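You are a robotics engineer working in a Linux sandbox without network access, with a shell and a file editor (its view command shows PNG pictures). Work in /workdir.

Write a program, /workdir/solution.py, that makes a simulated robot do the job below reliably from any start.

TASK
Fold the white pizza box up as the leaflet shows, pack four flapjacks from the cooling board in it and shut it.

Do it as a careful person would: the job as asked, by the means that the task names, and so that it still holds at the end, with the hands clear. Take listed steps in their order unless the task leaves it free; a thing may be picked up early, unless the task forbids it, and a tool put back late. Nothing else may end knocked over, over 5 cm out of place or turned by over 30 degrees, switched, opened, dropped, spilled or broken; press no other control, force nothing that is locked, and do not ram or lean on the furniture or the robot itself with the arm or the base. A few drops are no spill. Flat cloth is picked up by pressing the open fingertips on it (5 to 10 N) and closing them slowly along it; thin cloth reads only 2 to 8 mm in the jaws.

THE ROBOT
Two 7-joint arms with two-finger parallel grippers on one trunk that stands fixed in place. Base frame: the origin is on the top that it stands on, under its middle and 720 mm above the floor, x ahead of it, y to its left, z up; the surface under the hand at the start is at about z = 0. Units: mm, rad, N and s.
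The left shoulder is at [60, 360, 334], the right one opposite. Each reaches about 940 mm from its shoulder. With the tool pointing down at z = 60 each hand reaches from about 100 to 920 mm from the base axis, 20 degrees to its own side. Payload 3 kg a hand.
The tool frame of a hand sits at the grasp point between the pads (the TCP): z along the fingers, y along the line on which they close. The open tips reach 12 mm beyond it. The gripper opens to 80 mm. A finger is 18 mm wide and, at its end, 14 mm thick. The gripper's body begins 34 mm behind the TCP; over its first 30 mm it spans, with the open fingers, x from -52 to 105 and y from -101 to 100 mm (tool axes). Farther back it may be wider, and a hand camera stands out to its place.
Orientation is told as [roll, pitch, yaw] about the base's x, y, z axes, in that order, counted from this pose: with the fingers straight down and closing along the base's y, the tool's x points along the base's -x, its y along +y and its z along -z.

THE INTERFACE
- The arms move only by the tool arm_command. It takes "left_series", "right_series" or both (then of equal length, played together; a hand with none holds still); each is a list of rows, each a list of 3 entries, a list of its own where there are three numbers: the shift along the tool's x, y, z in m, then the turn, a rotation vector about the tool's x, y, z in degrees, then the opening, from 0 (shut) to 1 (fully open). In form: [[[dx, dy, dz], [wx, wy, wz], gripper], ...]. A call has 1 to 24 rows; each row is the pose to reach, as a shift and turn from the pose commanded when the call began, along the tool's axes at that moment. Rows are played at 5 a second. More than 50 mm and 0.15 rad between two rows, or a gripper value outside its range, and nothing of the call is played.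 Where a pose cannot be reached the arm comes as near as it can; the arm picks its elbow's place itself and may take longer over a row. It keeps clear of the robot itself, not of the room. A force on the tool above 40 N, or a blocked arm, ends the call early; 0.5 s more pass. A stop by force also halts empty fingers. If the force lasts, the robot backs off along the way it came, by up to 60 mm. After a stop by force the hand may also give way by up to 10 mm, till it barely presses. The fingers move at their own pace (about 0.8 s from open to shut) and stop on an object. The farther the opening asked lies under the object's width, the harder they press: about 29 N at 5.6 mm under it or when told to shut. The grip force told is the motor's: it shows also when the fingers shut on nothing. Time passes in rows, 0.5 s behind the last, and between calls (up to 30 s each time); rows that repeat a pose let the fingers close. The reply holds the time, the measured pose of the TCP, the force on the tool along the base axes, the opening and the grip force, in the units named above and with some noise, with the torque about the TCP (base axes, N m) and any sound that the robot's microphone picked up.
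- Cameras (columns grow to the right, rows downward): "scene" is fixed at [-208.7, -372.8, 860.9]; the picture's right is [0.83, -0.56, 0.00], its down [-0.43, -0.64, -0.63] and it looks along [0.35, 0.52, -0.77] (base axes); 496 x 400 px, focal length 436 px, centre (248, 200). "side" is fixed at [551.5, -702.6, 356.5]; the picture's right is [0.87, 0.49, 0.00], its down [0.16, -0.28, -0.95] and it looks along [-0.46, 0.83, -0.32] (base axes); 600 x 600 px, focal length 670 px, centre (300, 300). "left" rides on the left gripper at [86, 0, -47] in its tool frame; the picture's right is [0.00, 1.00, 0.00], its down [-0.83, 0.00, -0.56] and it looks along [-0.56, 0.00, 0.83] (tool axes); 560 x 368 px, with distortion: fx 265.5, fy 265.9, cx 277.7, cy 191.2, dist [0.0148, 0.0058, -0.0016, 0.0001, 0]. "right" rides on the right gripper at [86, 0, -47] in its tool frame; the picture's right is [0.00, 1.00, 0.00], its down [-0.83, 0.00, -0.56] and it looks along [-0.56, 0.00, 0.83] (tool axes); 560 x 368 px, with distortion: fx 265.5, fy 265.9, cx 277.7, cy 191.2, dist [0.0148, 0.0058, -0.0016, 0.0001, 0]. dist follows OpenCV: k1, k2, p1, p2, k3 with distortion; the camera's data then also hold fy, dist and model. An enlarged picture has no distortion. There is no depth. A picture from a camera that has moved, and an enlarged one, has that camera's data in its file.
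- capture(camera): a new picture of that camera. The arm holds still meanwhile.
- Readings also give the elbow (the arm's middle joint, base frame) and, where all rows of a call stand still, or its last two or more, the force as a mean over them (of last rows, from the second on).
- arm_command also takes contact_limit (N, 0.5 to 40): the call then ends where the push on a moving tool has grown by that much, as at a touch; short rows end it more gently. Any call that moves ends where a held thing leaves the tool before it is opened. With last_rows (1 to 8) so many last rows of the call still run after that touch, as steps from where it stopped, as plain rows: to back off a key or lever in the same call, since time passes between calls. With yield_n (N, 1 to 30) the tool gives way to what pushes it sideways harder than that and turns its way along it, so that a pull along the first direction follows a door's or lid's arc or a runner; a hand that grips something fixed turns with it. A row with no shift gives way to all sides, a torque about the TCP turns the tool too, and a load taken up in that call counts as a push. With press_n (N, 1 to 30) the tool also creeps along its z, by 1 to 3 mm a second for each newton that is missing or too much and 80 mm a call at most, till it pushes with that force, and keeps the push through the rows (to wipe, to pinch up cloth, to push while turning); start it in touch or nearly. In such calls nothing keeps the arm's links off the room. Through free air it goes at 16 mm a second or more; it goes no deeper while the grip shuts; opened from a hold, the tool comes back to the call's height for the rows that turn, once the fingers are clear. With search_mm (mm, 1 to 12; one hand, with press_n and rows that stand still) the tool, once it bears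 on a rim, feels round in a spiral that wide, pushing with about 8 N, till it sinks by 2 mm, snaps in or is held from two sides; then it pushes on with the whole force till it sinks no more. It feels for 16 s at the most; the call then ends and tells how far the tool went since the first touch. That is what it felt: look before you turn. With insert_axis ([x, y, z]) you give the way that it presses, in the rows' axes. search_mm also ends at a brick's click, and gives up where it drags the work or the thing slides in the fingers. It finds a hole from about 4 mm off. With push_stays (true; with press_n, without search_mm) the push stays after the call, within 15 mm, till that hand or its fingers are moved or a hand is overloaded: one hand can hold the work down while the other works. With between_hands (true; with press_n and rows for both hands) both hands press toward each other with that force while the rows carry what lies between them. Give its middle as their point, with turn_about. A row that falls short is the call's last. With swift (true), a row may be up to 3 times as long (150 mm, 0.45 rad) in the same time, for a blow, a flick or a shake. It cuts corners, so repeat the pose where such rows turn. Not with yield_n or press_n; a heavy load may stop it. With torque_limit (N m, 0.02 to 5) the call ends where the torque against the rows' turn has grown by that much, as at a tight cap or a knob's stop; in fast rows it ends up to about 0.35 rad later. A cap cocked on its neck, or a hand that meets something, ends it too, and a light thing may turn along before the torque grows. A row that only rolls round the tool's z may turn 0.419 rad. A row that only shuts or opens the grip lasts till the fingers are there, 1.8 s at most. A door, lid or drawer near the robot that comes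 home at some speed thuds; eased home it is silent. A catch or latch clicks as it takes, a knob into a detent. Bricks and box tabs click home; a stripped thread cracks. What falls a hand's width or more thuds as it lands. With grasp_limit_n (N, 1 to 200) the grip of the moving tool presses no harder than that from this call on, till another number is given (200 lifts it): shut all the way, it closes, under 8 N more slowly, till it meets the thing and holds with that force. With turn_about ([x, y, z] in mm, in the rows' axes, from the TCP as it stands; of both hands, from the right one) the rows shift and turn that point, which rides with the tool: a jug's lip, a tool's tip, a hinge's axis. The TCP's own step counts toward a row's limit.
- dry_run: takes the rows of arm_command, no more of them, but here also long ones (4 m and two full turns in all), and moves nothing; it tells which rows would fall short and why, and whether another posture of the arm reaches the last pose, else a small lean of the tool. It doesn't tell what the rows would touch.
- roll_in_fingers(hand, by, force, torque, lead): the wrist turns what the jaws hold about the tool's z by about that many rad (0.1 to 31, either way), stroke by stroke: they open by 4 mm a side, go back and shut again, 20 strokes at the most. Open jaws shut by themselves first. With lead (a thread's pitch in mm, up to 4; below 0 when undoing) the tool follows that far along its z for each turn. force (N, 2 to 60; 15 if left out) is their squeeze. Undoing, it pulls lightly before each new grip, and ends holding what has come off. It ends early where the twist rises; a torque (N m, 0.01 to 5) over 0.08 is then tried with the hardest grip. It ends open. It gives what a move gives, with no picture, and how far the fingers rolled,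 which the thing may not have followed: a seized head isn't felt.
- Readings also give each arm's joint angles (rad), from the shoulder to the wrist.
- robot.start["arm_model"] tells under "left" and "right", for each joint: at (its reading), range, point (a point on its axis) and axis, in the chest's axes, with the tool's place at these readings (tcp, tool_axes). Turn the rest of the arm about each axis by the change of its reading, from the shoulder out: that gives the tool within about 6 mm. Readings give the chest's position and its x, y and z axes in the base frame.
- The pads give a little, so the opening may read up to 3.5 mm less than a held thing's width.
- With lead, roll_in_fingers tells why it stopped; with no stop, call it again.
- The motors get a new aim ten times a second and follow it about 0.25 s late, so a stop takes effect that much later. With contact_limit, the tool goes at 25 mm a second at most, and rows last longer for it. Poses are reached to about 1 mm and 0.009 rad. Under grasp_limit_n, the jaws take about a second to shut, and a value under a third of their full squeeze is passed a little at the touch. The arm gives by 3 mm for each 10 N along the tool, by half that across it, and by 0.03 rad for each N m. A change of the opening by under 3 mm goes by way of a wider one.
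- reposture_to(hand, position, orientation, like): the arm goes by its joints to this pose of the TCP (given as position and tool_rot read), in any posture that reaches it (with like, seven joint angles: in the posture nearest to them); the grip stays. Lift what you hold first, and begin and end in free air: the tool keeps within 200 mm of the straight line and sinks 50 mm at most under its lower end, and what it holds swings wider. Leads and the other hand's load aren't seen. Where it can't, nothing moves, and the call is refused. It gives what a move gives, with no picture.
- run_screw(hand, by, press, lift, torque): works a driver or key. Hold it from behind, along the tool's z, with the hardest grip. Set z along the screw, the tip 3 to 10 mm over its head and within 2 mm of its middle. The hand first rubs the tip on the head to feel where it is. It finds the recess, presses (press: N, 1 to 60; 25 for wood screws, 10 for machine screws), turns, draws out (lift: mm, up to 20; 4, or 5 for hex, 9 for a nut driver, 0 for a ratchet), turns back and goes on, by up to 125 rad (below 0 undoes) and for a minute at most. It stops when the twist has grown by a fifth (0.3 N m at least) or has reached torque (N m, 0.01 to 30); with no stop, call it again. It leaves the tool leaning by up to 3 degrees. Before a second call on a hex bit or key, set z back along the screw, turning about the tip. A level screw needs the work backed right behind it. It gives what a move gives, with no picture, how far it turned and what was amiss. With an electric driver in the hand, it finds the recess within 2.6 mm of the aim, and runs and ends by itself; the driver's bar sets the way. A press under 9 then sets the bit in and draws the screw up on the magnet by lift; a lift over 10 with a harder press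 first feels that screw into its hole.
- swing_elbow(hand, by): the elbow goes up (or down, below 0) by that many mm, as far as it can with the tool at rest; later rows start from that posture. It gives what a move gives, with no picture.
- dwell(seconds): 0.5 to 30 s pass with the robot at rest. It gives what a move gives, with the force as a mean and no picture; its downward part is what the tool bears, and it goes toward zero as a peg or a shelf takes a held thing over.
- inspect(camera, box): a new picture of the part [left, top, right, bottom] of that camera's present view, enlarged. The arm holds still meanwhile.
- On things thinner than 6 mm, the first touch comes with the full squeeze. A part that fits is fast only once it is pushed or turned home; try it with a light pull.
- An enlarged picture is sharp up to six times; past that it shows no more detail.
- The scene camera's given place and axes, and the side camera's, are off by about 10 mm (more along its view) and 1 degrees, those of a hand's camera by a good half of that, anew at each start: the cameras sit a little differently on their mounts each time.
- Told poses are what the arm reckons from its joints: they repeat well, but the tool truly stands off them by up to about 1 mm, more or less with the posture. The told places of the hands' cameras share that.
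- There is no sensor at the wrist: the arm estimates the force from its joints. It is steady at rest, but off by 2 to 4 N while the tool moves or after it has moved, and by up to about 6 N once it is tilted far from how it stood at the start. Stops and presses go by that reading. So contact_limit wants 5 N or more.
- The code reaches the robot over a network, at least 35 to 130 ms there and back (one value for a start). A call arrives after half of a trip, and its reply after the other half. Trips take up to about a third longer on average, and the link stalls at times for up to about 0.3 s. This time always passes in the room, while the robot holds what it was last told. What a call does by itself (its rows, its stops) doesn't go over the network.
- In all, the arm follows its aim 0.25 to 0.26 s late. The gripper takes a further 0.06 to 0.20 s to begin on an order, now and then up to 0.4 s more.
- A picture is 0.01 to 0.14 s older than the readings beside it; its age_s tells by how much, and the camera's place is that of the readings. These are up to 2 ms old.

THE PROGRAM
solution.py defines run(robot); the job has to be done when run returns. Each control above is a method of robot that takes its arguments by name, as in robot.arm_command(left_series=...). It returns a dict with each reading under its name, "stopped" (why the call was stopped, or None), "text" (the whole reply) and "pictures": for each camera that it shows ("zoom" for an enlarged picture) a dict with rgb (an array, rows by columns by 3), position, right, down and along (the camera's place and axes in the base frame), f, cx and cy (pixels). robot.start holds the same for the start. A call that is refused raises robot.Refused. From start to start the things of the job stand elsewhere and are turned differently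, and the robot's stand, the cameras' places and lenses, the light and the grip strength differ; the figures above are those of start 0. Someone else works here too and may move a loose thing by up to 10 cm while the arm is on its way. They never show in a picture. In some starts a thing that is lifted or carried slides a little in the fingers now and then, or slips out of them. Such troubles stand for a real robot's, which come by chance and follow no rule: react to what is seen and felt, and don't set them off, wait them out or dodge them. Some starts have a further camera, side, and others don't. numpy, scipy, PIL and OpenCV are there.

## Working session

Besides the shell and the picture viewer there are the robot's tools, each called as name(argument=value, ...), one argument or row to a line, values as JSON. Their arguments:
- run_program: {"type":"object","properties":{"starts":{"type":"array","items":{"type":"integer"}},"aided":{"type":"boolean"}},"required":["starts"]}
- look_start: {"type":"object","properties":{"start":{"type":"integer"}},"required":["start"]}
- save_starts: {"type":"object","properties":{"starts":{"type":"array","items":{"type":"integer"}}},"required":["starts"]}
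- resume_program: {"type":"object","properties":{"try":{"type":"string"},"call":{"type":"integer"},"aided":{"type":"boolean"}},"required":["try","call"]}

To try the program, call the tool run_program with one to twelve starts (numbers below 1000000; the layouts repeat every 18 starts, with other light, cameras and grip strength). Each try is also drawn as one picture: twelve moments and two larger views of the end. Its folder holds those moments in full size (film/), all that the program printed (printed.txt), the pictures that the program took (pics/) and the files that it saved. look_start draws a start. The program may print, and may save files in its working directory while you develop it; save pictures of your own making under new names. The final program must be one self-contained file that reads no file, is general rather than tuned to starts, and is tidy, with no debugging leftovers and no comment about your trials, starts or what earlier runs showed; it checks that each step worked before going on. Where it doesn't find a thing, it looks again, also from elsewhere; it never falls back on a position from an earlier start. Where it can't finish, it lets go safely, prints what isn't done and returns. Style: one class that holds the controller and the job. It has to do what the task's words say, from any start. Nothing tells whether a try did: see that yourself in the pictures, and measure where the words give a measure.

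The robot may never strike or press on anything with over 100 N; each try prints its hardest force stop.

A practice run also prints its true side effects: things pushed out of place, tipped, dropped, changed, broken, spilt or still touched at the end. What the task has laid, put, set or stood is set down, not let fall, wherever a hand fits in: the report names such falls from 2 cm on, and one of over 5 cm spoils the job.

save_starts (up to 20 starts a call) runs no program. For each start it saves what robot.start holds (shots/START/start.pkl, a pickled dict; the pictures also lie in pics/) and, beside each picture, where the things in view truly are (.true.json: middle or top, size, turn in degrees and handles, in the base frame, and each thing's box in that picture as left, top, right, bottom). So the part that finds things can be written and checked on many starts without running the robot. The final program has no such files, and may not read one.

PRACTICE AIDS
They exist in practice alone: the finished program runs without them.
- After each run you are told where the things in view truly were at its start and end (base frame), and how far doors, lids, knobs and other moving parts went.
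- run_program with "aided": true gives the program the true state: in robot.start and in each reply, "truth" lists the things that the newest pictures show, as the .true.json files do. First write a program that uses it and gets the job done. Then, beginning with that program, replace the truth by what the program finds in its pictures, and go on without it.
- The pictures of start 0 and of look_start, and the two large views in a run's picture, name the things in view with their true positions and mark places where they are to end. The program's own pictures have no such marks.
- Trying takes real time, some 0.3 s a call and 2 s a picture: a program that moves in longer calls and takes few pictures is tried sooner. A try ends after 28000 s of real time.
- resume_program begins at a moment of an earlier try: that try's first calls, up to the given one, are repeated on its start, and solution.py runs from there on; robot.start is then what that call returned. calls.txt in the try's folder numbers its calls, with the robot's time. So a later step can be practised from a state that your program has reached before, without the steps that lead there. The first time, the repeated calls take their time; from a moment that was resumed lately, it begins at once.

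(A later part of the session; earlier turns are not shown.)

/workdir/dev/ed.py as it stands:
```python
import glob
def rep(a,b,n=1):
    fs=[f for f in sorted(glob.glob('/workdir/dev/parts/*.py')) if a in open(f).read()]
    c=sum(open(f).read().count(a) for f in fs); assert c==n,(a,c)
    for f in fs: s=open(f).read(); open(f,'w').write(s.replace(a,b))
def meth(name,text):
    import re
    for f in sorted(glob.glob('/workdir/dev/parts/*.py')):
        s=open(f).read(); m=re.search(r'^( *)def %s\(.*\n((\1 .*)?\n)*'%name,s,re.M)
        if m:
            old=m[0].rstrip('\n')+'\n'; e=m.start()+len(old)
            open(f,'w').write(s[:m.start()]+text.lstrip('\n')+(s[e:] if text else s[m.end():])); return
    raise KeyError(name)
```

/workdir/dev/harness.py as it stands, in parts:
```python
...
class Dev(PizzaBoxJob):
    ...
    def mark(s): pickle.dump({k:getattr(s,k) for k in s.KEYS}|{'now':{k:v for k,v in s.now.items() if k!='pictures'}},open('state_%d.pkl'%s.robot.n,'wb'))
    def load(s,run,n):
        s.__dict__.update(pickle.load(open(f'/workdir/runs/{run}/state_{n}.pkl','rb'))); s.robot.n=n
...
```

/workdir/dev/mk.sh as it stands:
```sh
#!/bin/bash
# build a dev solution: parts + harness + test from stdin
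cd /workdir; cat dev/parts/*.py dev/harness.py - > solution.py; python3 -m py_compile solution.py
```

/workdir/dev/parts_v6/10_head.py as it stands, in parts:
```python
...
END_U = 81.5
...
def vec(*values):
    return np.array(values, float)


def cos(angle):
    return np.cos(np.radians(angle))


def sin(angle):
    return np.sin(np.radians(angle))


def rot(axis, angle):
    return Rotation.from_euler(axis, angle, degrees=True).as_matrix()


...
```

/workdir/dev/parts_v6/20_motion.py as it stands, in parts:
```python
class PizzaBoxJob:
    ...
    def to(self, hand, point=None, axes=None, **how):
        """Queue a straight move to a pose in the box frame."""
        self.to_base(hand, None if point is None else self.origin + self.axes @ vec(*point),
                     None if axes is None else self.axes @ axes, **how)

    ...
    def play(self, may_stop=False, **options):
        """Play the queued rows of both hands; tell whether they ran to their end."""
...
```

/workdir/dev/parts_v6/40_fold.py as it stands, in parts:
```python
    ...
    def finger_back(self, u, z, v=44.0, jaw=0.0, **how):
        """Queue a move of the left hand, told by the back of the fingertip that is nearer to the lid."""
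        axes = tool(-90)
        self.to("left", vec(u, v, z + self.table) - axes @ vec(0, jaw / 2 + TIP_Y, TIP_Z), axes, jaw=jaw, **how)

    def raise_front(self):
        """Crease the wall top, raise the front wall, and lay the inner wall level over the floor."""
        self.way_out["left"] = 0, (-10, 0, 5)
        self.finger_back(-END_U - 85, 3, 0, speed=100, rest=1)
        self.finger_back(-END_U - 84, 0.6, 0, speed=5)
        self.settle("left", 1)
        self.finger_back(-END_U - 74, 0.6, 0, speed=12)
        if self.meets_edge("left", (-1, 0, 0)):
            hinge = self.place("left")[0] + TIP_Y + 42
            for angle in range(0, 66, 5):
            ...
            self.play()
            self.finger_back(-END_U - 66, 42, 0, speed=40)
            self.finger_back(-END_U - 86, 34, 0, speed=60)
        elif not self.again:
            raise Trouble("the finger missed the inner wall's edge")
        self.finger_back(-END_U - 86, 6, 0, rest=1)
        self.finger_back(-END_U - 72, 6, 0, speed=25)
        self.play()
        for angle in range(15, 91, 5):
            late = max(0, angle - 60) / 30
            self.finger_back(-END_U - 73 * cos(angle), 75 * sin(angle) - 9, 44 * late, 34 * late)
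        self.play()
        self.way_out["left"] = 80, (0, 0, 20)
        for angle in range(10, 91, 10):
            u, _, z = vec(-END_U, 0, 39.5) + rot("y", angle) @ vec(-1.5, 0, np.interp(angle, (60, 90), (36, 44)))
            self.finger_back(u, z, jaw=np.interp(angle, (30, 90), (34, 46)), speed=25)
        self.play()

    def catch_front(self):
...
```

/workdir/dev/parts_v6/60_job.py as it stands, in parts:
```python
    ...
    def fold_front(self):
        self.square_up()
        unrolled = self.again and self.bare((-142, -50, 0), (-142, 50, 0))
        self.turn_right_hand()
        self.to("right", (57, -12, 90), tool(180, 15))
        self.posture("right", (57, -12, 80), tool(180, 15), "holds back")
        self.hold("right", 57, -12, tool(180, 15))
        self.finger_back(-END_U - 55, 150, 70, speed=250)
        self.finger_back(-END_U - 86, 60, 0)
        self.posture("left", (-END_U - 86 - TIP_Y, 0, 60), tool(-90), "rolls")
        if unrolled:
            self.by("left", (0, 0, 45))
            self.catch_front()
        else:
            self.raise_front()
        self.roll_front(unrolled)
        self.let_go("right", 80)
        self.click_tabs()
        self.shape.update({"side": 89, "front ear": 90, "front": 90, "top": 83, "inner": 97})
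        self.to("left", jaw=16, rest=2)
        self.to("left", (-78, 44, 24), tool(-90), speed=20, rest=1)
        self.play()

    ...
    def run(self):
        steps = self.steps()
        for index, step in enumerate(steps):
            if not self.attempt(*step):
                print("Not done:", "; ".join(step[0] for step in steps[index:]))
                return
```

run_program(
  starts=[100],
  aided=true,
)

```text
start 100: the program ran to its end; ended at 333 s after 173 calls; force stops 2, the hardest at 40 N; side effects: bake box is still touched; bake box left front ear is still touched; picture: runs/099_start100/film.png
truly, at the start (base frame, mm): white pizza box middle [159.0, -128.0, 2.0], turned -92.0 degrees; flapjack middle [98.0, 134.0, 19.0], turned -87.0 degrees; white pizza box inside top [160.0, -128.0, 3.0], turned -92.0 degrees; flapjack middle [202.0, 134.0, 19.0], turned -83.0 degrees; flapjack middle [202.0, 226.0, 19.0], turned -91.0 degrees; flapjack middle [98.0, 226.0, 19.0], turned -84.0 degrees; leaflet middle [459.0, 318.0, 133.0], turned -96.0 degrees; white pizza box lid flap middle [446.0, -136.0, 2.0], turned to 0.0 degrees (shut 90.0, open 0.0); white pizza box left lid wing middle [360.0, -47.0, 2.0], turned to 0.0 degrees (shut 90.0, open 0.0); white pizza box lid middle [355.0, -133.0, 2.0], turned to 0.0 degrees (shut 90.0, open 0.0); white pizza box left back ear middle [261.0, -36.0, 2.0], turned to 0.0 degrees (shut 90.0, open 0.0); white pizza box right lid wing middle [355.0, -220.0, 2.0], turned to 0.0 degrees (shut 90.0, open 0.0); white pizza box back wall middle [259.0, -131.0, 2.0], turned to -0.0 degrees (shut 90.0, open 0.0); cooling board middle [150.0, 180.0, 4.0], turned -90.0 degrees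; white pizza box right back ear middle [256.0, -226.0, 2.0], turned to 0.0 degrees (shut 90.0, open 0.0)
truly, at the end (base frame, mm): white pizza box middle [324.0, -112.0, 1.0], turned -89.0 degrees; flapjack middle [98.0, 134.0, 19.0], turned -87.0 degrees; white pizza box inside top [325.0, -112.0, 3.0], turned -89.0 degrees; flapjack middle [202.0, 134.0, 19.0], turned -83.0 degrees; flapjack middle [202.0, 226.0, 19.0], turned -91.0 degrees; flapjack middle [98.0, 226.0, 19.0], turned -84.0 degrees; white pizza box left front ear middle [244.0, -59.0, 22.0], turned to 89.4 degrees (shut 90.0, open 0.0); white pizza box front wall middle [223.0, -114.0, 5.0], turned to 11.0 degrees (shut 90.0, open 0.0); white pizza box back wall middle [424.0, -111.0, 2.0], turned to 0.4 degrees (shut 90.0, open 0.0); white pizza box right back ear middle [403.0, -168.0, 22.0], turned to 88.0 degrees (shut 90.0, open 0.0); white pizza box wall top middle [202.0, -114.0, 11.0], turned to 30.3 degrees (shut 90.0, open 0.0); white pizza box inner wall middle [186.0, -114.0, 26.0], turned to 2.2 degrees (shut 90.0, open 0.0); white pizza box left back ear middle [401.0, -55.0, 22.0], turned to 89.0 degrees (shut 90.0, open 0.0); white pizza box right side middle [325.0, -191.0, 21.0], turned to 84.3 degrees (shut 90.0, open 0.0); white pizza box left side middle [323.0, -34.0, 21.0], turned to 85.7 degrees (shut 90.0, open 0.0); white pizza box right front ear middle [244.0, -168.0, 23.0], turned to 85.2 degrees (shut 90.0, open 0.0)
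truly, parts that move: white pizza box lid flap turns from 90 (shut) to 0 (open) degrees: 0 at the start, 0 to 0 on the way, 0 at the end; white pizza box left lid wing turns from 90 (shut) to 0 (open) degrees: 0 at the start, 0 to 0.1 on the way, 0.1 at the end; white pizza box lid turns from 90 (shut) to 0 (open) degrees: 0 at the start, -0.2 to 0.1 on the way, -0.1 at the end; white pizza box left back ear turns from 90 (shut) to 0 (open) degrees: 0 at the start, -41.5 to 151.4 on the way, 89 at the end; white pizza box right lid wing turns from 90 (shut) to 0 (open) degrees: 0 at the start, 0 to 0.1 on the way, 0.1 at the end; white pizza box back wall turns from 90 (shut) to 0 (open) degrees: -0 at the start, -0.7 to 0.4 on the way, 0.4 at the end; white pizza box right back ear turns from 90 (shut) to 0 (open) degrees: 0 at the start, -34.4 to 149.8 on the way, 88 at the end; white pizza box left side turns from 90 (shut) to 0 (open) degrees: 0 at the start, 0 to 149.5 on the way, 85.7 at the end
```

```bash
cd /workdir/runs/099_start100; sed -n '/^STEP 4/,$p' printed.txt | cut -c1-230 | grep -v '^ *$'; grep -n "limit" printed.txt | cut -c1-250
```

```text
STEP 4 x after call 123
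124 turn_right_  t272 L[-67.7 244.9 260.6] F[ 1 -2  2] w52.5 R[115.5 -29.9 110.2] F[0 0 0] w80.1  
125 turn_right_ repo t273 L[-67.7 244.8 260.6] F[ 1 -2  2] w52.5 R[110.1 -29.4  99.6] F[ 0 -1 -1] w80.1  
126 fold_front  t274 L[-67.7 244.9 260.6] F[ 1 -2  3] w52.5 R[ 56.6 -12.   90.2] F[1 0 0] w80.1  
127 fold_front repo t275 L[-67.8 245.  260.6] F[ 2 -2  2] w52.5 R[ 57.  -11.9  80.4] F[1 0 0] w80.1  
128 hold  t278 L[-67.8 244.9 260.6] F[ 1 -3  3] w52.5 R[ 56.7 -12.1  16.9] F[-1 -4 13] w63.9  
129 hold  t279 L[-67.8 244.9 260.7] F[ 1 -3  2] w52.5 R[ 56.7 -12.   16.6] F[-2 -7 28] w63.9  
130 fold_front  t282 L[-180.2   -0.2   71.8] F[ 1 -3  2] w0.0 R[ 56.8 -11.9  16.6] F[-1 -6 29] w63.9  
131 fold_front repo t284 L[-180.8   -0.4   60.5] F[ 2 -4  2] w0.0 R[ 56.9 -11.8  16.6] F[-2 -5 28] w63.9  
132 raise_front  t286 L[-178.9   -0.2   12.9] F[-1 -3  3] w0.0 R[ 56.9 -11.8  16.6] F[-2 -5 28] w63.9  
133 raise_front  t288 L[-172.4    0.3   12.8] F[-10  -2   3] w0.0 R[ 57.6 -11.5  16.5] F[ 2 -3 28] w63.9 BOX(323,-114,1 y1 t0) 
134 raise_front  t288 L[-172.3    0.4   15.9] F[-9 -5  1] w0.0 R[ 58.  -11.4  16.5] F[ 2 -4 28] w63.9 fw=2 
135 raise_front  t290 L[-171.1    0.7   22. ] F[-7 -5  2] w0.0 R[ 58.1 -11.3  16.5] F[ 2 -3 28] w63.9 fw=4 iw=2 wt=2 
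136 raise_front  t290 L[-169.8    0.3   28.6] F[-8 -1  2] w0.0 R[ 58.1 -11.5  16.5] F[ 2 -4 27] w63.9 fw=6 iw=5 wt=6 
137 raise_front  t291 L[-167.5    0.5   34.6] F[-12  -1   3] w0.0 R[ 58.3 -11.4  16.5] F[ 3 -3 27] w63.9 iw=9 wt=10 
138 raise_front  t292 L[-163.6    0.7   40.5] F[-14   0   4] w0.0 R[ 58.6 -11.4  16.5] F[ 3 -3 27] w63.9 iw=14 wt=16 
139 raise_front  t293 L[-156.7    0.6   45.3] F[-9 -3  6] w0.0 R[ 58.8 -11.3  16.6] F[ 4 -2 26] w63.9 fw=-0 wt=36 
140 raise_front  t294 L[-149.6    0.6   50.3] F[-9  2  8] w0.0 R[ 58.8 -11.3  16.6] F[ 4 -2 27] w63.9 wt=49 
141 raise_front  t295 L[-149.5    0.5   50.4] F[-8  2  8] w0.0 R[ 58.8 -11.2  16.6] F[ 4 -2 27] w63.9  
142 raise_front  t296 L[-149.4    0.5   50.4] F[-8  2  8] w0.0 R[ 58.8 -11.2  16.6] F[ 4 -2 26] w63.9  
143 raise_front  t297 L[-160.1    0.4   54.1] F[ 2 -4  0] w0.0 R[ 58.8 -11.2  16.6] F[ 4 -3 27] w63.9 iw=2 wt=23 
144 raise_front  t298 L[-180.8    0.    46.6] F[ 2 -2  2] w0.0 R[ 58.8 -11.2  16.6] F[ 4 -3 26] w63.9  
145 raise_front  t299 L[-180.4    0.2   18.1] F[ 1 -4  1] w0.0 R[ 58.8 -11.2  16.6] F[ 4 -3 26] w63.9  
146 raise_front  t300 L[-171.2   -0.2   18.4] F[ 0 -2  2] w0.0 R[ 58.8 -11.2  16.6] F[ 4 -3 26] w63.9  
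147 raise_front  t301 L[-167.5   -0.    18.4] F[-2 -2  3] w0.0 R[ 58.7 -11.2  16.6] F[ 4 -3 26] w63.9  
148 raise_front  t302 L[-163.7    0.4   28.7] F[-1 -3  1] w0.0 R[ 58.7 -11.2  16.5] F[ 3 -3 30] w63.9 fw=4 iw=5 wt=29 
149 raise_front  t303 L[-158.     0.5   40.8] F[-2 -3  0] w0.0 R[ 58.7 -11.1  16.5] F[ 3 -3 30] w63.9 fw=9 iw=6 wt=33 
150 raise_front  t304 L[-150.9   -0.4   51.5] F[-1 -3  2] w0.0 R[ 58.7 -11.1  16.5] F[ 3 -3 29] w63.9 fw=13 iw=8 wt=39 
151 raise_front  t305 L[-141.9    0.3   59.8] F[-2 -3  1] w0.0 R[ 58.7 -11.1  16.5] F[ 3 -3 29] w63.9 fw=19 iw=10 wt=44 
152 raise_front  t306 L[-131.7    0.2   67.9] F[-3 -1  2] w0.0 R[ 58.7 -11.1  16.5] F[ 3 -3 29] w63.9 fw=27 wt=46 
153 raise_front  t307 L[-126.    13.5   74.2] F[-2 -6  2] w10.8 R[ 58.7 -11.   16.5] F[ 4 -3 29] w63.9 fw=34 iw=12 wt=53 
154 raise_front  t308 L[-119.2   27.    78.4] F[-3 -8  3] w22.5 R[ 58.8 -10.7  16.6] F[ 3 -1 26] w63.9 fw=38 wt=61 
155 raise_front  t309 L[-112.    43.9   78. ] F[ 1 -5  3] w34.5 R[ 58.8 -10.7  16.5] F[ 2 -3 29] w63.9 fw=15 iw=2 wt=30 
156 raise_front  t310 L[-108.5   43.9   84.4] F[ 0 -3  2] w34.5 R[ 58.7 -10.7  16.5] F[ 2 -3 29] w63.9 BOX(324,-112,1 y0 t0) 
157 raise_front  t311 L[-103.9   43.8   86.8] F[ 1 -2  1] w34.5 R[ 58.7 -10.6  16.5] F[ 1 -3 30] w63.9  
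158 raise_front  t312 L[-97.7  44.1  84.9] F[-1 -1  1] w34.5 R[ 58.7 -10.6  16.5] F[ 2 -3 28] w63.9  
159 raise_front  t313 L[-93.   44.5  81.7] F[ 2 -2  1] w34.5 R[ 58.7 -10.6  16.5] F[ 2 -2 28] w63.9  
160 raise_front  t314 L[-89.   44.5  78.4] F[ 2 -4  1] w37.5 R[ 58.7 -10.6  16.5] F[ 1 -3 29] w63.9  
161 raise_front  t316 L[-85.7  44.2  73.4] F[-1 -1  2] w39.3 R[ 58.7 -10.6  16.5] F[ 2 -3 29] w63.9  
162 raise_front  t317 L[-81.9  43.8  68.9] F[ 0 -4  2] w41.1 R[ 58.6 -10.5  16.5] F[ 2 -2 29] w63.9  
163 raise_front  t319 L[-77.7  44.   63.1] F[ 0 -2  3] w42.6 R[ 58.6 -10.5  16.5] F[ 2 -3 29] w63.9  
164 raise_front  t320 L[-75.1  44.8  57.1] F[-1 -4  2] w46.8 R[ 58.6 -10.5  16.5] F[ 2 -3 29] w63.9  
165 raise_front  t321 L[-73.5  44.4  53.6] F[ 1 -5  2] w45.6 R[ 58.6 -10.5  16.5] F[ 2 -2 29] w63.9  
166 roll_front  t322 L[-69.7  43.7  43.6] F[ 0 -2  2] w42.6 R[ 58.6 -10.5  16.5] F[ 2 -3 29] w63.9  
167 roll_front  t324 L[-69.2  44.5  33.2] F[ 1 -4  3] w35.1 R[ 58.5 -10.4  16.5] F[ 2 -2 29] w63.9  
168 roll_front  t326 L[-70.3  44.   23.3] F[ 1 -3  2] w26.1 R[ 58.5 -10.4  16.5] F[ 3 -2 30] w63.9  
169 roll_front  t328 L[-69.3  44.   17. ] F[-1 -4  5] w28.2 R[ 58.5 -10.4  16.5] F[ 3 -2 29] w63.9 fw=5 
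170 roll_front  t329 L[-71.3  44.3  17.6] F[ 3 -2  4] w21.0 R[ 58.5 -10.4  16.5] F[ 3 -2 28] w63.9 fw=6 
171 roll_front  t330 L[-74.1  44.4  17.6] F[ 1 -1  4] w15.9 R[ 58.5 -10.4  16.5] F[ 3 -2 29] w63.9  
172 roll_front  t331 L[-76.5  44.3  18.3] F[ 2 -4  1] w9.9 R[ 58.4 -10.4  16.5] F[ 2 -2 29] w63.9 fw=9 
173 roll_front  t333 L[-75.8  44.1  18.5] F[ 4 -4  2] w2.4 R[ 58.1 -10.3  16.5] F[ 1 -2 29] w63.9 fw=11 lfe=89 
Traceback (most recent call last):
  File "solution.py", line 758, in roll_front
    self.check_grip("left", "the rolled wall", 7, 12)
    ~~~~~~~~~~~~~~~^^^^^^^^^^^^^^^^^^^^^^^^^^^^^^^^^^
  File "solution.py", line 477, in check_grip
    raise Trouble(f"the {hand} hand doesn't hold {what}: its jaws read {self.width(hand)} mm")
<run_path>.Trouble: the left hand doesn't hold the rolled wall: its jaws read 2.4 mm
11:10 draw_blank  t17 R[-158.6   -4.8   15.9] F[ 0 -1 -1] w80.1 BOX(236,-123,2 y-1 t0) stopped in row 19 (right hand): the force on the tool passed its limit at 40 N (the readings are from after the stop); the commanded pose is now the measured one
12:lay the blank out: the right hand was held up: stopped in row 19 (right hand): the force on the tool passed its limit at 40 N (the readings are from after the stop); the commanded pose is now the measured one
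25:23 draw_blank  t38 R[-91.1   3.6  17.6] F[ 0 -1  1] w80.1 BOX(311,-114,2 y-1 t0) stopped in row 18 (right hand): the force on the tool passed its limit at 40 N (the readings are from after the stop); the commanded pose is now the measured one
26:lay the blank out: the right hand was held up: stopped in row 18 (right hand): the force on the tool passed its limit at 40 N (the readings are from after the stop); the commanded pose is now the measured one
```

```bash
cd /workdir/dev && grep -n FING kin.py | head -3; cat > /tmp/e.py <<'E'
from ed import *
rep("""        for angle in range(15, 91, 5):
            late = max(0, angle - 60) / 30
            self.finger_back(-END_U - 73 * cos(angle), 75 * sin(angle) - 9, 44 * late, 34 * late)
        self.play()
        self.way_out["left"] = 80, (0, 0, 20)
        for angle in range(10, 91, 10):
            u, _, z = vec(-END_U, 0, 39.5) + rot("y", angle) @ vec(-1.5, 0, np.interp(angle, (60, 90), (36, 44)))
            self.finger_back(u, z, jaw=np.interp(angle, (30, 90), (34, 46)), speed=25)
        self.play()
""", """        for angle in range(15, 61, 5):
            self.finger_back(-END_U - 73 * cos(angle), 75 * sin(angle) - 9, 0)
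        self.to("left", rest=3)
        self.finger_back(-END_U - 60, 56, 0, speed=40)
        self.finger_back(-END_U - 88, 45, 0, speed=60)
        self.play()

    def raise_front(self):
        \"\"\"Raise the front wall with a fingertip close to its top, and lay the inner wall level over the floor.\"\"\"
        self.finger_back(-END_U - 88, 6, jaw=46, speed=100, rest=1)
        for reach, z in ((76, 6), (68, 13), (58, 22), (47, 30), (35, 38)):
            self.finger_back(-END_U - reach, z, jaw=46, speed=35)
        for angle in range(55, 101, 5):
            self.finger_back(-END_U - 50 * cos(angle), 1.5 + 50 * sin(angle), jaw=46)
        self.play()
        self.way_out["left"] = 80, (0, 0, 20)
        for angle in range(40, 91, 10):
            arm = np.interp(angle, (40, 70, 90), (17, 34, 44))
            u, _, z = vec(-END_U, 0, 39.5) + rot("y", angle) @ vec(-1.5, 0, arm)
            self.finger_back(u, z, jaw=46, speed=25)
        self.play()
""")
rep('''    def raise_front(self):
        """Crease the wall top, raise the front wall, and lay the inner wall level over the floor."""''','''    def crease_front(self):
        """Push on the inner wall's edge to crease the wall top, and then the foot of the front wall."""''')
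rep("""        else:
            self.raise_front()
""","""        else:
            self.crease_front()
            self.raise_front()
""")
E
PYTHONPATH=. python3 /tmp/e.py; ./mk.sh <<'E'
def test(j):
    j.load('099_start100',123)
    j.again=False; j.way_out={}
    j.chunk=2; j.slow=['raise_front']
    j.fold_front()
E
```

```text
30:FING=[(sx*x,y,z) for sx in(-1,1) for x,y,z in((9,9,-5.4),(9,15,-5.4),(10.5,25,-22),(10.5,25,-34),(10.5,11,-34))]
31:XML=f'''<mujoco><compiler angle="degree"/><default><geom contype="0" conaffinity="0"/></default><asset><mesh name="hand" vertex="{vs(HAND)}"/><mesh name="fing" vertex="{vs(FING)}"/></asset><worldbody>
```

resume_program(
  try="099_start100",
  call=123,
  aided=true,
)

```text
start 100: the program ran to its end; ended at 357 s after 56 calls; force stops 2, the hardest at 40 N; side effects: none; picture: runs/100_start100/film.png
truly, at the start (base frame, mm): white pizza box middle [159.0, -128.0, 2.0], turned -92.0 degrees; flapjack middle [98.0, 134.0, 19.0], turned -87.0 degrees; white pizza box inside top [160.0, -128.0, 3.0], turned -92.0 degrees; flapjack middle [202.0, 134.0, 19.0], turned -83.0 degrees; flapjack middle [202.0, 226.0, 19.0], turned -91.0 degrees; flapjack middle [98.0, 226.0, 19.0], turned -84.0 degrees; leaflet middle [459.0, 318.0, 133.0], turned -96.0 degrees; white pizza box lid flap middle [446.0, -136.0, 2.0], turned to 0.0 degrees (shut 90.0, open 0.0); white pizza box left lid wing middle [360.0, -47.0, 2.0], turned to 0.0 degrees (shut 90.0, open 0.0); white pizza box lid middle [355.0, -133.0, 2.0], turned to 0.0 degrees (shut 90.0, open 0.0); white pizza box left back ear middle [261.0, -36.0, 2.0], turned to 0.0 degrees (shut 90.0, open 0.0); white pizza box right lid wing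 middle [355.0, -220.0, 2.0], turned to 0.0 degrees (shut 90.0, open 0.0); white pizza box back wall middle [259.0, -131.0, 2.0], turned to -0.0 degrees (shut 90.0, open 0.0); cooling board middle [150.0, 180.0, 4.0], turned -90.0 degrees; white pizza box right back ear middle [256.0, -226.0, 2.0], turned to 0.0 degrees (shut 90.0, open 0.0)
truly, at the end (base frame, mm): white pizza box middle [322.0, -112.0, 2.0], turned -89.0 degrees; flapjack middle [98.0, 134.0, 19.0], turned -87.0 degrees; white pizza box inside top [323.0, -112.0, 3.0], turned -89.0 degrees; flapjack middle [202.0, 134.0, 19.0], turned -83.0 degrees; flapjack middle [202.0, 226.0, 19.0], turned -91.0 degrees; flapjack middle [98.0, 226.0, 19.0], turned -84.0 degrees; white pizza box left front ear middle [243.0, -60.0, 21.0], turned to 89.5 degrees (shut 90.0, open 0.0); white pizza box front wall middle [240.0, -113.0, 21.0], turned to 89.2 degrees (shut 90.0, open 0.0); white pizza box inner wall middle [247.0, -113.0, 21.0], turned to 93.4 degrees (shut 90.0, open 0.0); white pizza box wall top middle [243.0, -113.0, 40.0], turned to 85.5 degrees (shut 90.0, open 0.0); white pizza box left side middle [321.0, -36.0, 21.0], turned to 89.7 degrees (shut 90.0, open 0.0); white pizza box right front ear middle [244.0, -167.0, 21.0], turned to 89.5 degrees (shut 90.0, open 0.0); white pizza box right back ear middle [401.0, -166.0, 21.0], turned to 88.0 degrees (shut 90.0, open 0.0); white pizza box right lid wing middle [522.0, -196.0, 2.0], turned to 0.1 degrees (shut 90.0, open 0.0); white pizza box right side middle [323.0, -189.0, 21.0], turned to 88.8 degrees (shut 90.0, open 0.0); white pizza box back wall middle [422.0, -111.0, 2.0], turned to -0.0 degrees (shut 90.0, open 0.0)
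truly, parts that move: white pizza box lid flap turns from 90 (shut) to 0 (open) degrees: 0 at the start, 0 to 0 on the way, 0 at the end; white pizza box left lid wing turns from 90 (shut) to 0 (open) degrees: 0 at the start, 0 to 0.1 on the way, 0.1 at the end; white pizza box lid turns from 90 (shut) to 0 (open) degrees: 0 at the start, -0.2 to 0.1 on the way, -0.2 at the end; white pizza box left back ear turns from 90 (shut) to 0 (open) degrees: 0 at the start, -41.5 to 151.4 on the way, 89 at the end; white pizza box right lid wing turns from 90 (shut) to 0 (open) degrees: 0 at the start, 0 to 0.1 on the way, 0.1 at the end; white pizza box back wall turns from 90 (shut) to 0 (open) degrees: -0 at the start, -0.7 to 0.5 on the way, -0 at the end; white pizza box right back ear turns from 90 (shut) to 0 (open) degrees: 0 at the start, -34.4 to 149.8 on the way, 88 at the end; white pizza box left side turns from 90 (shut) to 0 (open) degrees: 0 at the start, 0 to 149.5 on the way, 89.7 at the end
```

```bash
cd /workdir/runs/100_*; cat printed.txt | cut -c1-200 | grep -v '^ *$' | tail -n +8
```

```text
131 fold_front repo t284 L[-181.     0.1   60.7] F[ 2 -3  3] w0.0  
132 crease_fron  t286 L[-179.2    0.1   13.2] F[-1 -3  3] w0.0  
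133 crease_fron  t287 L[-178.3   -0.3   13. ] F[-1 -3  3] w0.0  
134 crease_fron  t288 L[-172.6   -0.1   12.8] F[-10  -2   4] w0.0  
135 crease_fron  t293 L[-149.6   -0.1   50.2] F[-7  0  8] w0.0 BOX(324,-113,1 y1 t0) iw=16 wt=49 
136 crease_fron  t295 L[-167.9    0.2   18.2] F[-2 -2  3] w0.0 iw=3 wt=22 
137 crease_fron  t300 L[-182.5   -0.3   57.6] F[ 2 -3  1] w0.0 fw=10 
138 raise_front  t301 L[-194.    21.6   37.9] F[ 0 -3  2] w23.1  
139 raise_front  t302 L[-206.    43.5   18.6] F[-1 -4  1] w45.9  
140 raise_front  t303 L[-199.8   43.5   18.6] F[ 0 -2  0] w45.9  
141 raise_front  t304 L[-191.5   43.5   23. ] F[-6 -4  5] w45.3 fw=5 iw=8 wt=36 
142 raise_front  t305 L[-181.9   43.4   31.2] F[-4 -3  5] w45.3 fw=7 iw=12 wt=45 
143 raise_front  t306 L[-171.1   43.6   39.9] F[-4 -2  4] w45.6 fw=14 iw=14 wt=50 
144 raise_front  t307 L[-161.1   43.6   45.5] F[-3 -4  4] w45.6 fw=20 wt=55 
145 raise_front  t308 L[-152.9   43.7   50.2] F[-3 -4  2] w45.6 fw=28 
146 raise_front  t309 L[-143.8   44.1   57.5] F[-3 -4  3] w45.6 fw=36 iw=11 
147 raise_front  t310 L[-135.7   44.1   61.4] F[-4 -2  4] w45.6 fw=46 wt=57 
148 raise_front  t311 L[-126.8   44.1   63.5] F[-3 -1  3] w45.6 fw=56 wt=59 
149 raise_front  t312 L[-118.    43.9   65. ] F[-4  1  5] w45.6 fw=66 lfe=86 
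150 raise_front  t313 L[-108.4   43.7   64.9] F[-1 -1  5] w45.9 fw=77 lfe=88 rfe=87 
151 raise_front  t314 L[-104.6   44.2   66.8] F[ 0 -2  2] w45.9 fw=85 iw=8 lfe=89 rfe=89 wt=48 
152 raise_front  t315 L[-98.   44.   66.9] F[-3 -4  0] w45.6 fw=91 lfe=92 rfe=93 wt=46 
153 raise_front  t316 L[-91.1  43.4  66.5] F[-4 -2  4] w45.6 iw=9 lfe=93 rfe=94 wt=54 
154 raise_front  t317 L[-83.4  43.3  63.5] F[-5 -4  4] w45.6 iw=12 lfe=94 rfe=96 wt=62 
155 raise_front  t318 L[-77.5  43.4  57.9] F[-3 -2  6] w45.6 iw=15 lfe=96 rfe=97 rs=85 wt=70 
156 raise_front  t318 L[-73.4  43.4  55.2] F[-3 -2  6] w45.6 wt=75 
157 roll_front  t320 L[-68.4  42.9  45.1] F[ 0 -4  6] w42.3 iw=18 ls=89 rfe=95 rs=89 wt=91 
158 roll_front  t322 L[-67.1  42.8  34.7] F[ 3 -4  6] w35.7 fw=87 iw=32 lfe=90 ls=90 rfe=90 rs=90 wt=98 
159 roll_front  t324 L[-68.4  44.1  23.9] F[ 4 -3  4] w26.1 iw=55 
160 roll_front  t325 L[-68.   43.4  18.1] F[ 2 -3  5] w29.4 iw=56 
161 roll_front  t327 L[-72.9  44.3  18.7] F[ 3 -3  1] w21.6 iw=90 rs=89 wt=77 stopped in row 2 (left hand): the held thing left the tool; the commanded pose is now the measured one
162 roll_front  t328 L[-72.5  44.3  18.8] F[ 3 -4  0] w21.6 iw=89 stopped in row 1 (left hand): the held thing left the tool; the commanded pose is now the measured one
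163 roll_front  t328 L[-72.2  43.7  17.6] F[ 4 -2  3] w21.6 iw=87 wt=79 
164 roll_front  t330 L[-72.5  43.6  17.8] F[ 6 -1  3] w16.2 fw=89 iw=95 wt=75 
165 roll_front  t331 L[-75.2  43.8  18. ] F[ 7 -3  3] w11.1 fw=90 iw=107 wt=70 
166 roll_front  t332 L[-76.2  43.8  18. ] F[ 5 -5  2] w9.0 iw=110 
167 let_go  t334 R[ 55.8 -12.2  86.3] F[ 1  0 -2] w63.9 BOX(322,-112,2 y1 t0) 
168 click_tabs  t337 R[ 90.4 -99.8 110.9] F[ 1  0 -2] w0.0  
169 click_tabs repo t341 R[  60.  -100.2  110.1] F[ 0 -2  0] w0.0  
170 click_tabs  t342 R[ -78.7 -100.5   89.7] F[ 0 -1 -2] w0.0  
171 click_tabs repo t343 R[-77.6 -79.9  79.7] F[ 0 -1 -2] w0.0  
172 click_tabs  t344 R[-78.1 -64.2  60.3] F[ 0 -1  0] w0.0  
173 click_tabs  t346 R[-78.3 -62.7  56. ] F[ 0 -4 17] w0.0  
174 click_tabs  t348 L[-77.2  44.   18.2] F[ 0 -2  2] w10.8 iw=93 wt=86 heard: click, click
175 click_tabs  t349 L[-77.2  44.2  18.1] F[ 0 -2  2] w9.0 iw=94 
176 let_go  t350 R[-77.6 -61.4 108.9] F[ 1  0 -1] w0.0  
177 click_tabs  t352 R[  70.5 -110.4  110.2] F[ 1 -1 -2] w0.0  
178 click_tabs repo t355 R[109.5 -89.8 110.2] F[ 1 -1  1] w0.0  
179 fold_front  t357 L[-77.9  44.   23.8] F[ 0 -2  1] w16.2  
```

```bash
cd /workdir/dev && cat > /tmp/e.py <<'E'
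from ed import *
rep("((76, 6), (68, 13), (58, 22), (47, 30), (35, 38))", "((79, 6), (70, 14), (59, 24), (47, 32), (35, 38))")
E
PYTHONPATH=. python3 /tmp/e.py; ./mk.sh <<'E'
def test(j):
    j.run(); j.mark()
E
cat parts/50_pack.py; cat parts/30_look.py
```

```text
    # ---- packing ----

    def park_left(self):
        """Let go of the front wall, and turn the left shoulder away from the cooling board."""
        self.to("left", jaw=24, rest=3)
        self.by("left", (0, 0, 60), speed=100)
        self.to_base("left", (280, 0, 250))
        self.to_base("left", (400, 0, 380), tool(-45))
        self.to_base("left", (520, 300, 400))
        self.to_base("left", LEFT_PARKS, DOWN)
        self.posture_base("left", LEFT_PARKS, DOWN, "parks")

    def fetch_left(self):
        """Bring the left hand back, if it is parked."""
        if self.pose("left")[0][1] < LEFT_PARKS[1] - 50:
            return
        self.posture_base("left", LEFT_PARKS, DOWN, "returns")
        self.to_base("left", (480, 320, 400))
        self.to_base("left", (330, 200, 350))
        self.to_base("left", LEFT_WAITS, tool(-45))
        self.play()

    def choose_grip(self, cakes, others, wanted):
        """The handiest grip on one of these flapjacks that has room for the fingers and is in reach.

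        It is told as the flapjack, the hand's turn and lean, how far aside of the middle it grips, and the opening.
        """
        walls = [((self.origin + self.axes @ vec(u, v, 0))[:2].tolist(), (176, 24) if v else (24, 176), self.yaw)
                 for u, v in ((-78, 0), (95, 0), (0, SIDE_V), (0, -SIDE_V))]
        grips = []
        for cake, across, aside, lean in product(cakes, (0, 1), (-15, -10, -5, 0, 5, 10, 15), (0, 10, 20, 30)):
            turn = (cake[3] + 90 * across + 45) % 180 - 45
            point = cake[:3] + rot("z", turn) @ vec(0, aside, GRIP_Z)
            blocks = walls + [(other[:2].tolist(), CAKE[:2], other[3]) for other in others if other is not cake]
            for jaw in (74, 67, CAKE[0] + 9, CAKE[across] + 9):
                fingers = point[:2].tolist(), (jaw + 2 * TIP_Y + 2, 2 * TIP_X + 4), turn
                if not any(cv2.rotatedRectangleIntersection(fingers, block)[0] for block in blocks):
                    cost = (cake[1] - 3 * cake[0]) / 10 + abs(turn) / 2 + lean + 0.7 * abs(aside - wanted) - jaw
                    grips.append((cost, point, (cake, turn, lean, aside, jaw)))
                    break
        for _, point, grip in sorted(grips, key=lambda entry: entry[0]):
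            way = vec((max(point[0], 190), point[1], 90), point + (0, 0, 45), point) + (-3, 5, 0)
            if self.reaches("right", way, tool(90 + grip[1], grip[2])):
                return grip
        raise Trouble("no flapjack can be gripped")

    def pick(self, cake, turn, lean, aside, jaw):
        """Take a flapjack that the last picture shows; give how high above its foot it is held."""
        far, offset = self.picture, rot("z", turn) @ vec(0, aside, GRIP_Z)
        point = cake[:3] + offset
        self.to_base("right", (max(point[0], 190), point[1], 90), tool(90 + turn, lean), jaw=80)
        self.to_base("right", point + (0, 0, 45))
        cake = find_again(cake, far, self.look(), self.mount)
        if cake is None:
            raise Trouble("the flapjack is no longer where it was seen")
        point = cake[:3] + offset
        point[2] = max(point[2], BOARD + TIP_Z + 1.5)
        self.way_out["right"] = min(jaw, CAKE[0] + 9), (0, 0, 45)
        self.to_base("right", point + (0, 0, 22), jaw=jaw, speed=80, rest=1)
        self.play()
        self.to_base("right", point, speed=25, rest=1)
        if not self.play(may_stop=True, contact_limit=6):
            raise Trouble("a finger came down on something")
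        for opening in np.linspace(jaw, min(jaw, CAKE[0] + 7), 4):
            self.to("right", jaw=opening)
        self.play(grasp_limit_n=4.5)
        self.pinch("right", "the flapjack", 41, 56, grasp_limit_n=4.5)
        return point[2] - cake[2]

    def carry(self):
        """Play the queued rows, and make sure that the flapjack has come along."""
        if not self.play(may_stop=True):
            raise Trouble(f"the flapjack didn't come along: {self.now['stopped']}")
        self.check_grip("right", "the flapjack", 41, 56)

    def put(self, u, v, lean, aside, height):
        """Carry the flapjack low over the others and the side, and set it down on the floor, its far edge first."""
        half, tilt = (CAKE[0] + CAKE[1] - 1 - self.width("right")) / 2, max(0, lean - 10)
        point = vec(u, v + half, CARD + 0.8) - rot("x", -tilt) @ vec(0, half - aside, -height)
        x, y, _ = self.aim["right"][0]
        self.to_base("right", (x, y, height + (38 if y > 60 else 48)), speed=60, rest=1)
        self.carry()
        if y > 60:
            self.to_base("right", (max(x, 190), y, height + 38), speed=120)
            self.to_base("right", (215, 40, height + 38), tool(90, lean), speed=120)
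        if self.place("right")[1] > SIDE_V:
            self.to("right", (u, 115, point[2] + 45), tool(90, lean - tilt), speed=120)
            self.carry()
        self.to("right", point + (0, 0, 45), tool(90, lean - tilt), speed=80, rest=1)
        self.to("right", point + (0, 0, 11), speed=60)
        self.carry()
        self.to("right", point, speed=12, rest=1)
        self.play()
        width = self.width("right") + 1
        self.to("right", jaw=width + 6.5)
        self.play(grasp_limit_n=200)
        self.by("right", (0, 0, 40), speed=80)
        self.play()
        return width

    def nudge(self, u, v, goal):
        """Push the back of a flapjack in the box forward from u to the goal, with the back of a finger."""
        self.to("right", (u + TIP_Y + 6, v, 58), tool(90))
        self.to("right", jaw=0, rest=4)
        self.to("right", (u + TIP_Y + 6, v, 20), speed=80)
        self.to("right", (goal + TIP_Y, v, 20), speed=20, rest=1)
        self.by("right", (5, 0, 0))
        self.by("right", (0, 0, 40))
        self.play()


    # ---- looking ----

    def look(self):
        """Play the queued rows, then take a picture with the right hand's camera."""
        self.play()
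        picture = self.robot.capture(camera="right")["pictures"]["right"]
        self.picture = {**picture, "warm": warmth(picture)}
        return self.picture

    def seen_at(self, image, points):
        """What an image made of the last picture shows at these points of the box frame."""
        view = camera(self.picture, self.mount, (*self.origin[:2], self.yaw))
        return sample(image, project(self.picture, *view, points))

    def bare(self, start, end):
        """Whether the last picture shows the table, and no card, along this line."""
        card, wood = np.nanpercentile(self.picture["warm"], (3, 85))
        return np.mean(self.seen_at(self.picture["warm"], np.linspace(start, end, 30)) > 0.6 * card + 0.4 * wood) > 0.5

    def ear_is_in(self, end, sign):
        """Whether the last picture shows the dark cut edge of that ear across the end of the floor."""
        blue = np.log(np.asarray(self.picture["rgb"], np.float32)[..., 2] + 8)
        dark = cv2.dilate(cv2.morphologyEx(blue, cv2.MORPH_BLACKHAT, np.ones((11, 11))), np.ones((3, 3)))
        angles, reach = np.meshgrid(np.arange(20, 101, 4), np.arange(16, 45, 2))
        edge = np.dstack([end * (EAR_U + reach * cos(angles)), sign * (SIDE_V + 3 - reach * sin(angles)),
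                          np.interp(reach, (27, 47), (38.5, 30))])
        darkness = np.percentile(np.nan_to_num(self.seen_at(dark, edge)), 30, axis=0)
        return darkness.max() > 0.15 and angles[0, darkness.argmax()] >= 64

    def find_blank(self):
        """Find the flat blank and, from three views of it, how the camera sits on its mount."""
        model = box_model({})
        self.to_base("right", (400, -125, 250), DOWN, jaw=80)
        for x, y, z in ((340, -80, 240), (330, -150, 320), (420, -40, 340)):
            self.to_base("right", (x, y, z), tool(80, -25))
            pictures = [self.look()]
            place, = search(pictures[0], self.mount, model, (x - 110, y - 30, 0), 180, 45)
            place, mount, share = fit(pictures, self.mount, model, place, 6)
            if share > 0.6:
                break
        else:
            raise Trouble("the blank is not in sight")
        for point in ((170, 0, 200), (-60, 0, 75)):
            self.set_box(*place)
            self.to("right", point, tool(0, -35))
            pictures.append(self.look())
            place, mount, share = fit(pictures, mount, model, place, 6)
            if share < 0.45:
                raise Trouble("the blank is no longer where it was seen")
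        self.mount = mount
        self.set_box(*place)

    def survey(self):
        """Take the hands clear, look down on the box, and settle its frame and any doubts about its shape."""
        if self.last_row("left")[0][1] < LEFT_WAITS[1] - 20:
            self.by("left", (0, 0, 50))
            self.to_base("left", LEFT_WAITS, tool(-45))
            self.play()
        if self.last_row("right")[0][2] < 150 and "lid" not in self.shape:
            # Close to its own shoulder, the arm has no room to rise.
            self.to("right", (*self.place("right")[:2], max(self.place("right")[2], 55)))
            self.to("right", (120, self.place("right")[1], 100))
            self.to("right", (110, -40, 160), tool(90))
            self.posture("right", (120, 20, 230), tool(90, -10), "looks")
        shapes = [self.shape] + [{**self.shape, **doubt} for doubt in self.doubts]
        for point, span in (((10, 25, 205), 45), ((50, 50, 290), 150), ((-20, 10, 330), 150)):
            self.to("right", point, tool(90, -20), jaw=80)
            self.posture("right", point, tool(90, -20), "looks")
            self.look()
            share, place, shape = max((self.match(shape, span) for shape in shapes), key=lambda found: found[0])
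            if share > 0.4:
                self.shape = shape
                self.set_box(*place)
                return
        raise Trouble("the box is not in sight")

    def match(self, shape, span):
        """How well, and where, a box folded to this shape fits the last picture."""
        model = box_model(shape)
        place, = search(self.picture, self.mount, model, (*self.origin[:2], self.yaw), span, span / 4)
        place, _, share = fit([self.picture], self.mount, model, place, 0.5)
        return share, place, shape

    def in_box(self, cake):
        """A flapjack's u and v, and how far it is turned from square with the box."""
        return vec(*(self.axes.T @ (cake[:3] - self.origin))[:2], (cake[3] - self.yaw + 45) % 90 - 45)

    def cakes_inside(self):
        """The flapjacks that the last picture shows in the box."""
        cakes = find_cakes(self.picture, self.mount, CARD, self.origin[:2], 66)
        return [cake for cake in cakes if abs(self.in_box(cake)[:2]).max() < SIDE_V]

    def cakes_outside(self):
        """Look over the cooling board and the table beside it, and give the flapjacks there."""
        for point, lean in (((200, 100, 190), 0), ((250, 40, 260), -10), ((240, 130, 270), -5)):
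            self.to_base("right", point, tool(90, lean), jaw=80)
            cakes = find_cakes(self.look(), self.mount, BOARD, (point[0] - 20, point[1] + 10), 170)
            cakes = [cake for cake in cakes if abs(self.in_box(cake)[:2]).max() >= SIDE_V]
            if cakes:
                return cakes
        raise Trouble("no flapjack is in sight")

    def fills(self, cake, u, v):
        """Whether a flapjack lies at that place; one in front must leave room for a finger behind it."""
        return (abs(self.in_box(cake) - (u - 1.5, v, 0)) < (6 if u < 0 else 15, 12, 16)).all()
```

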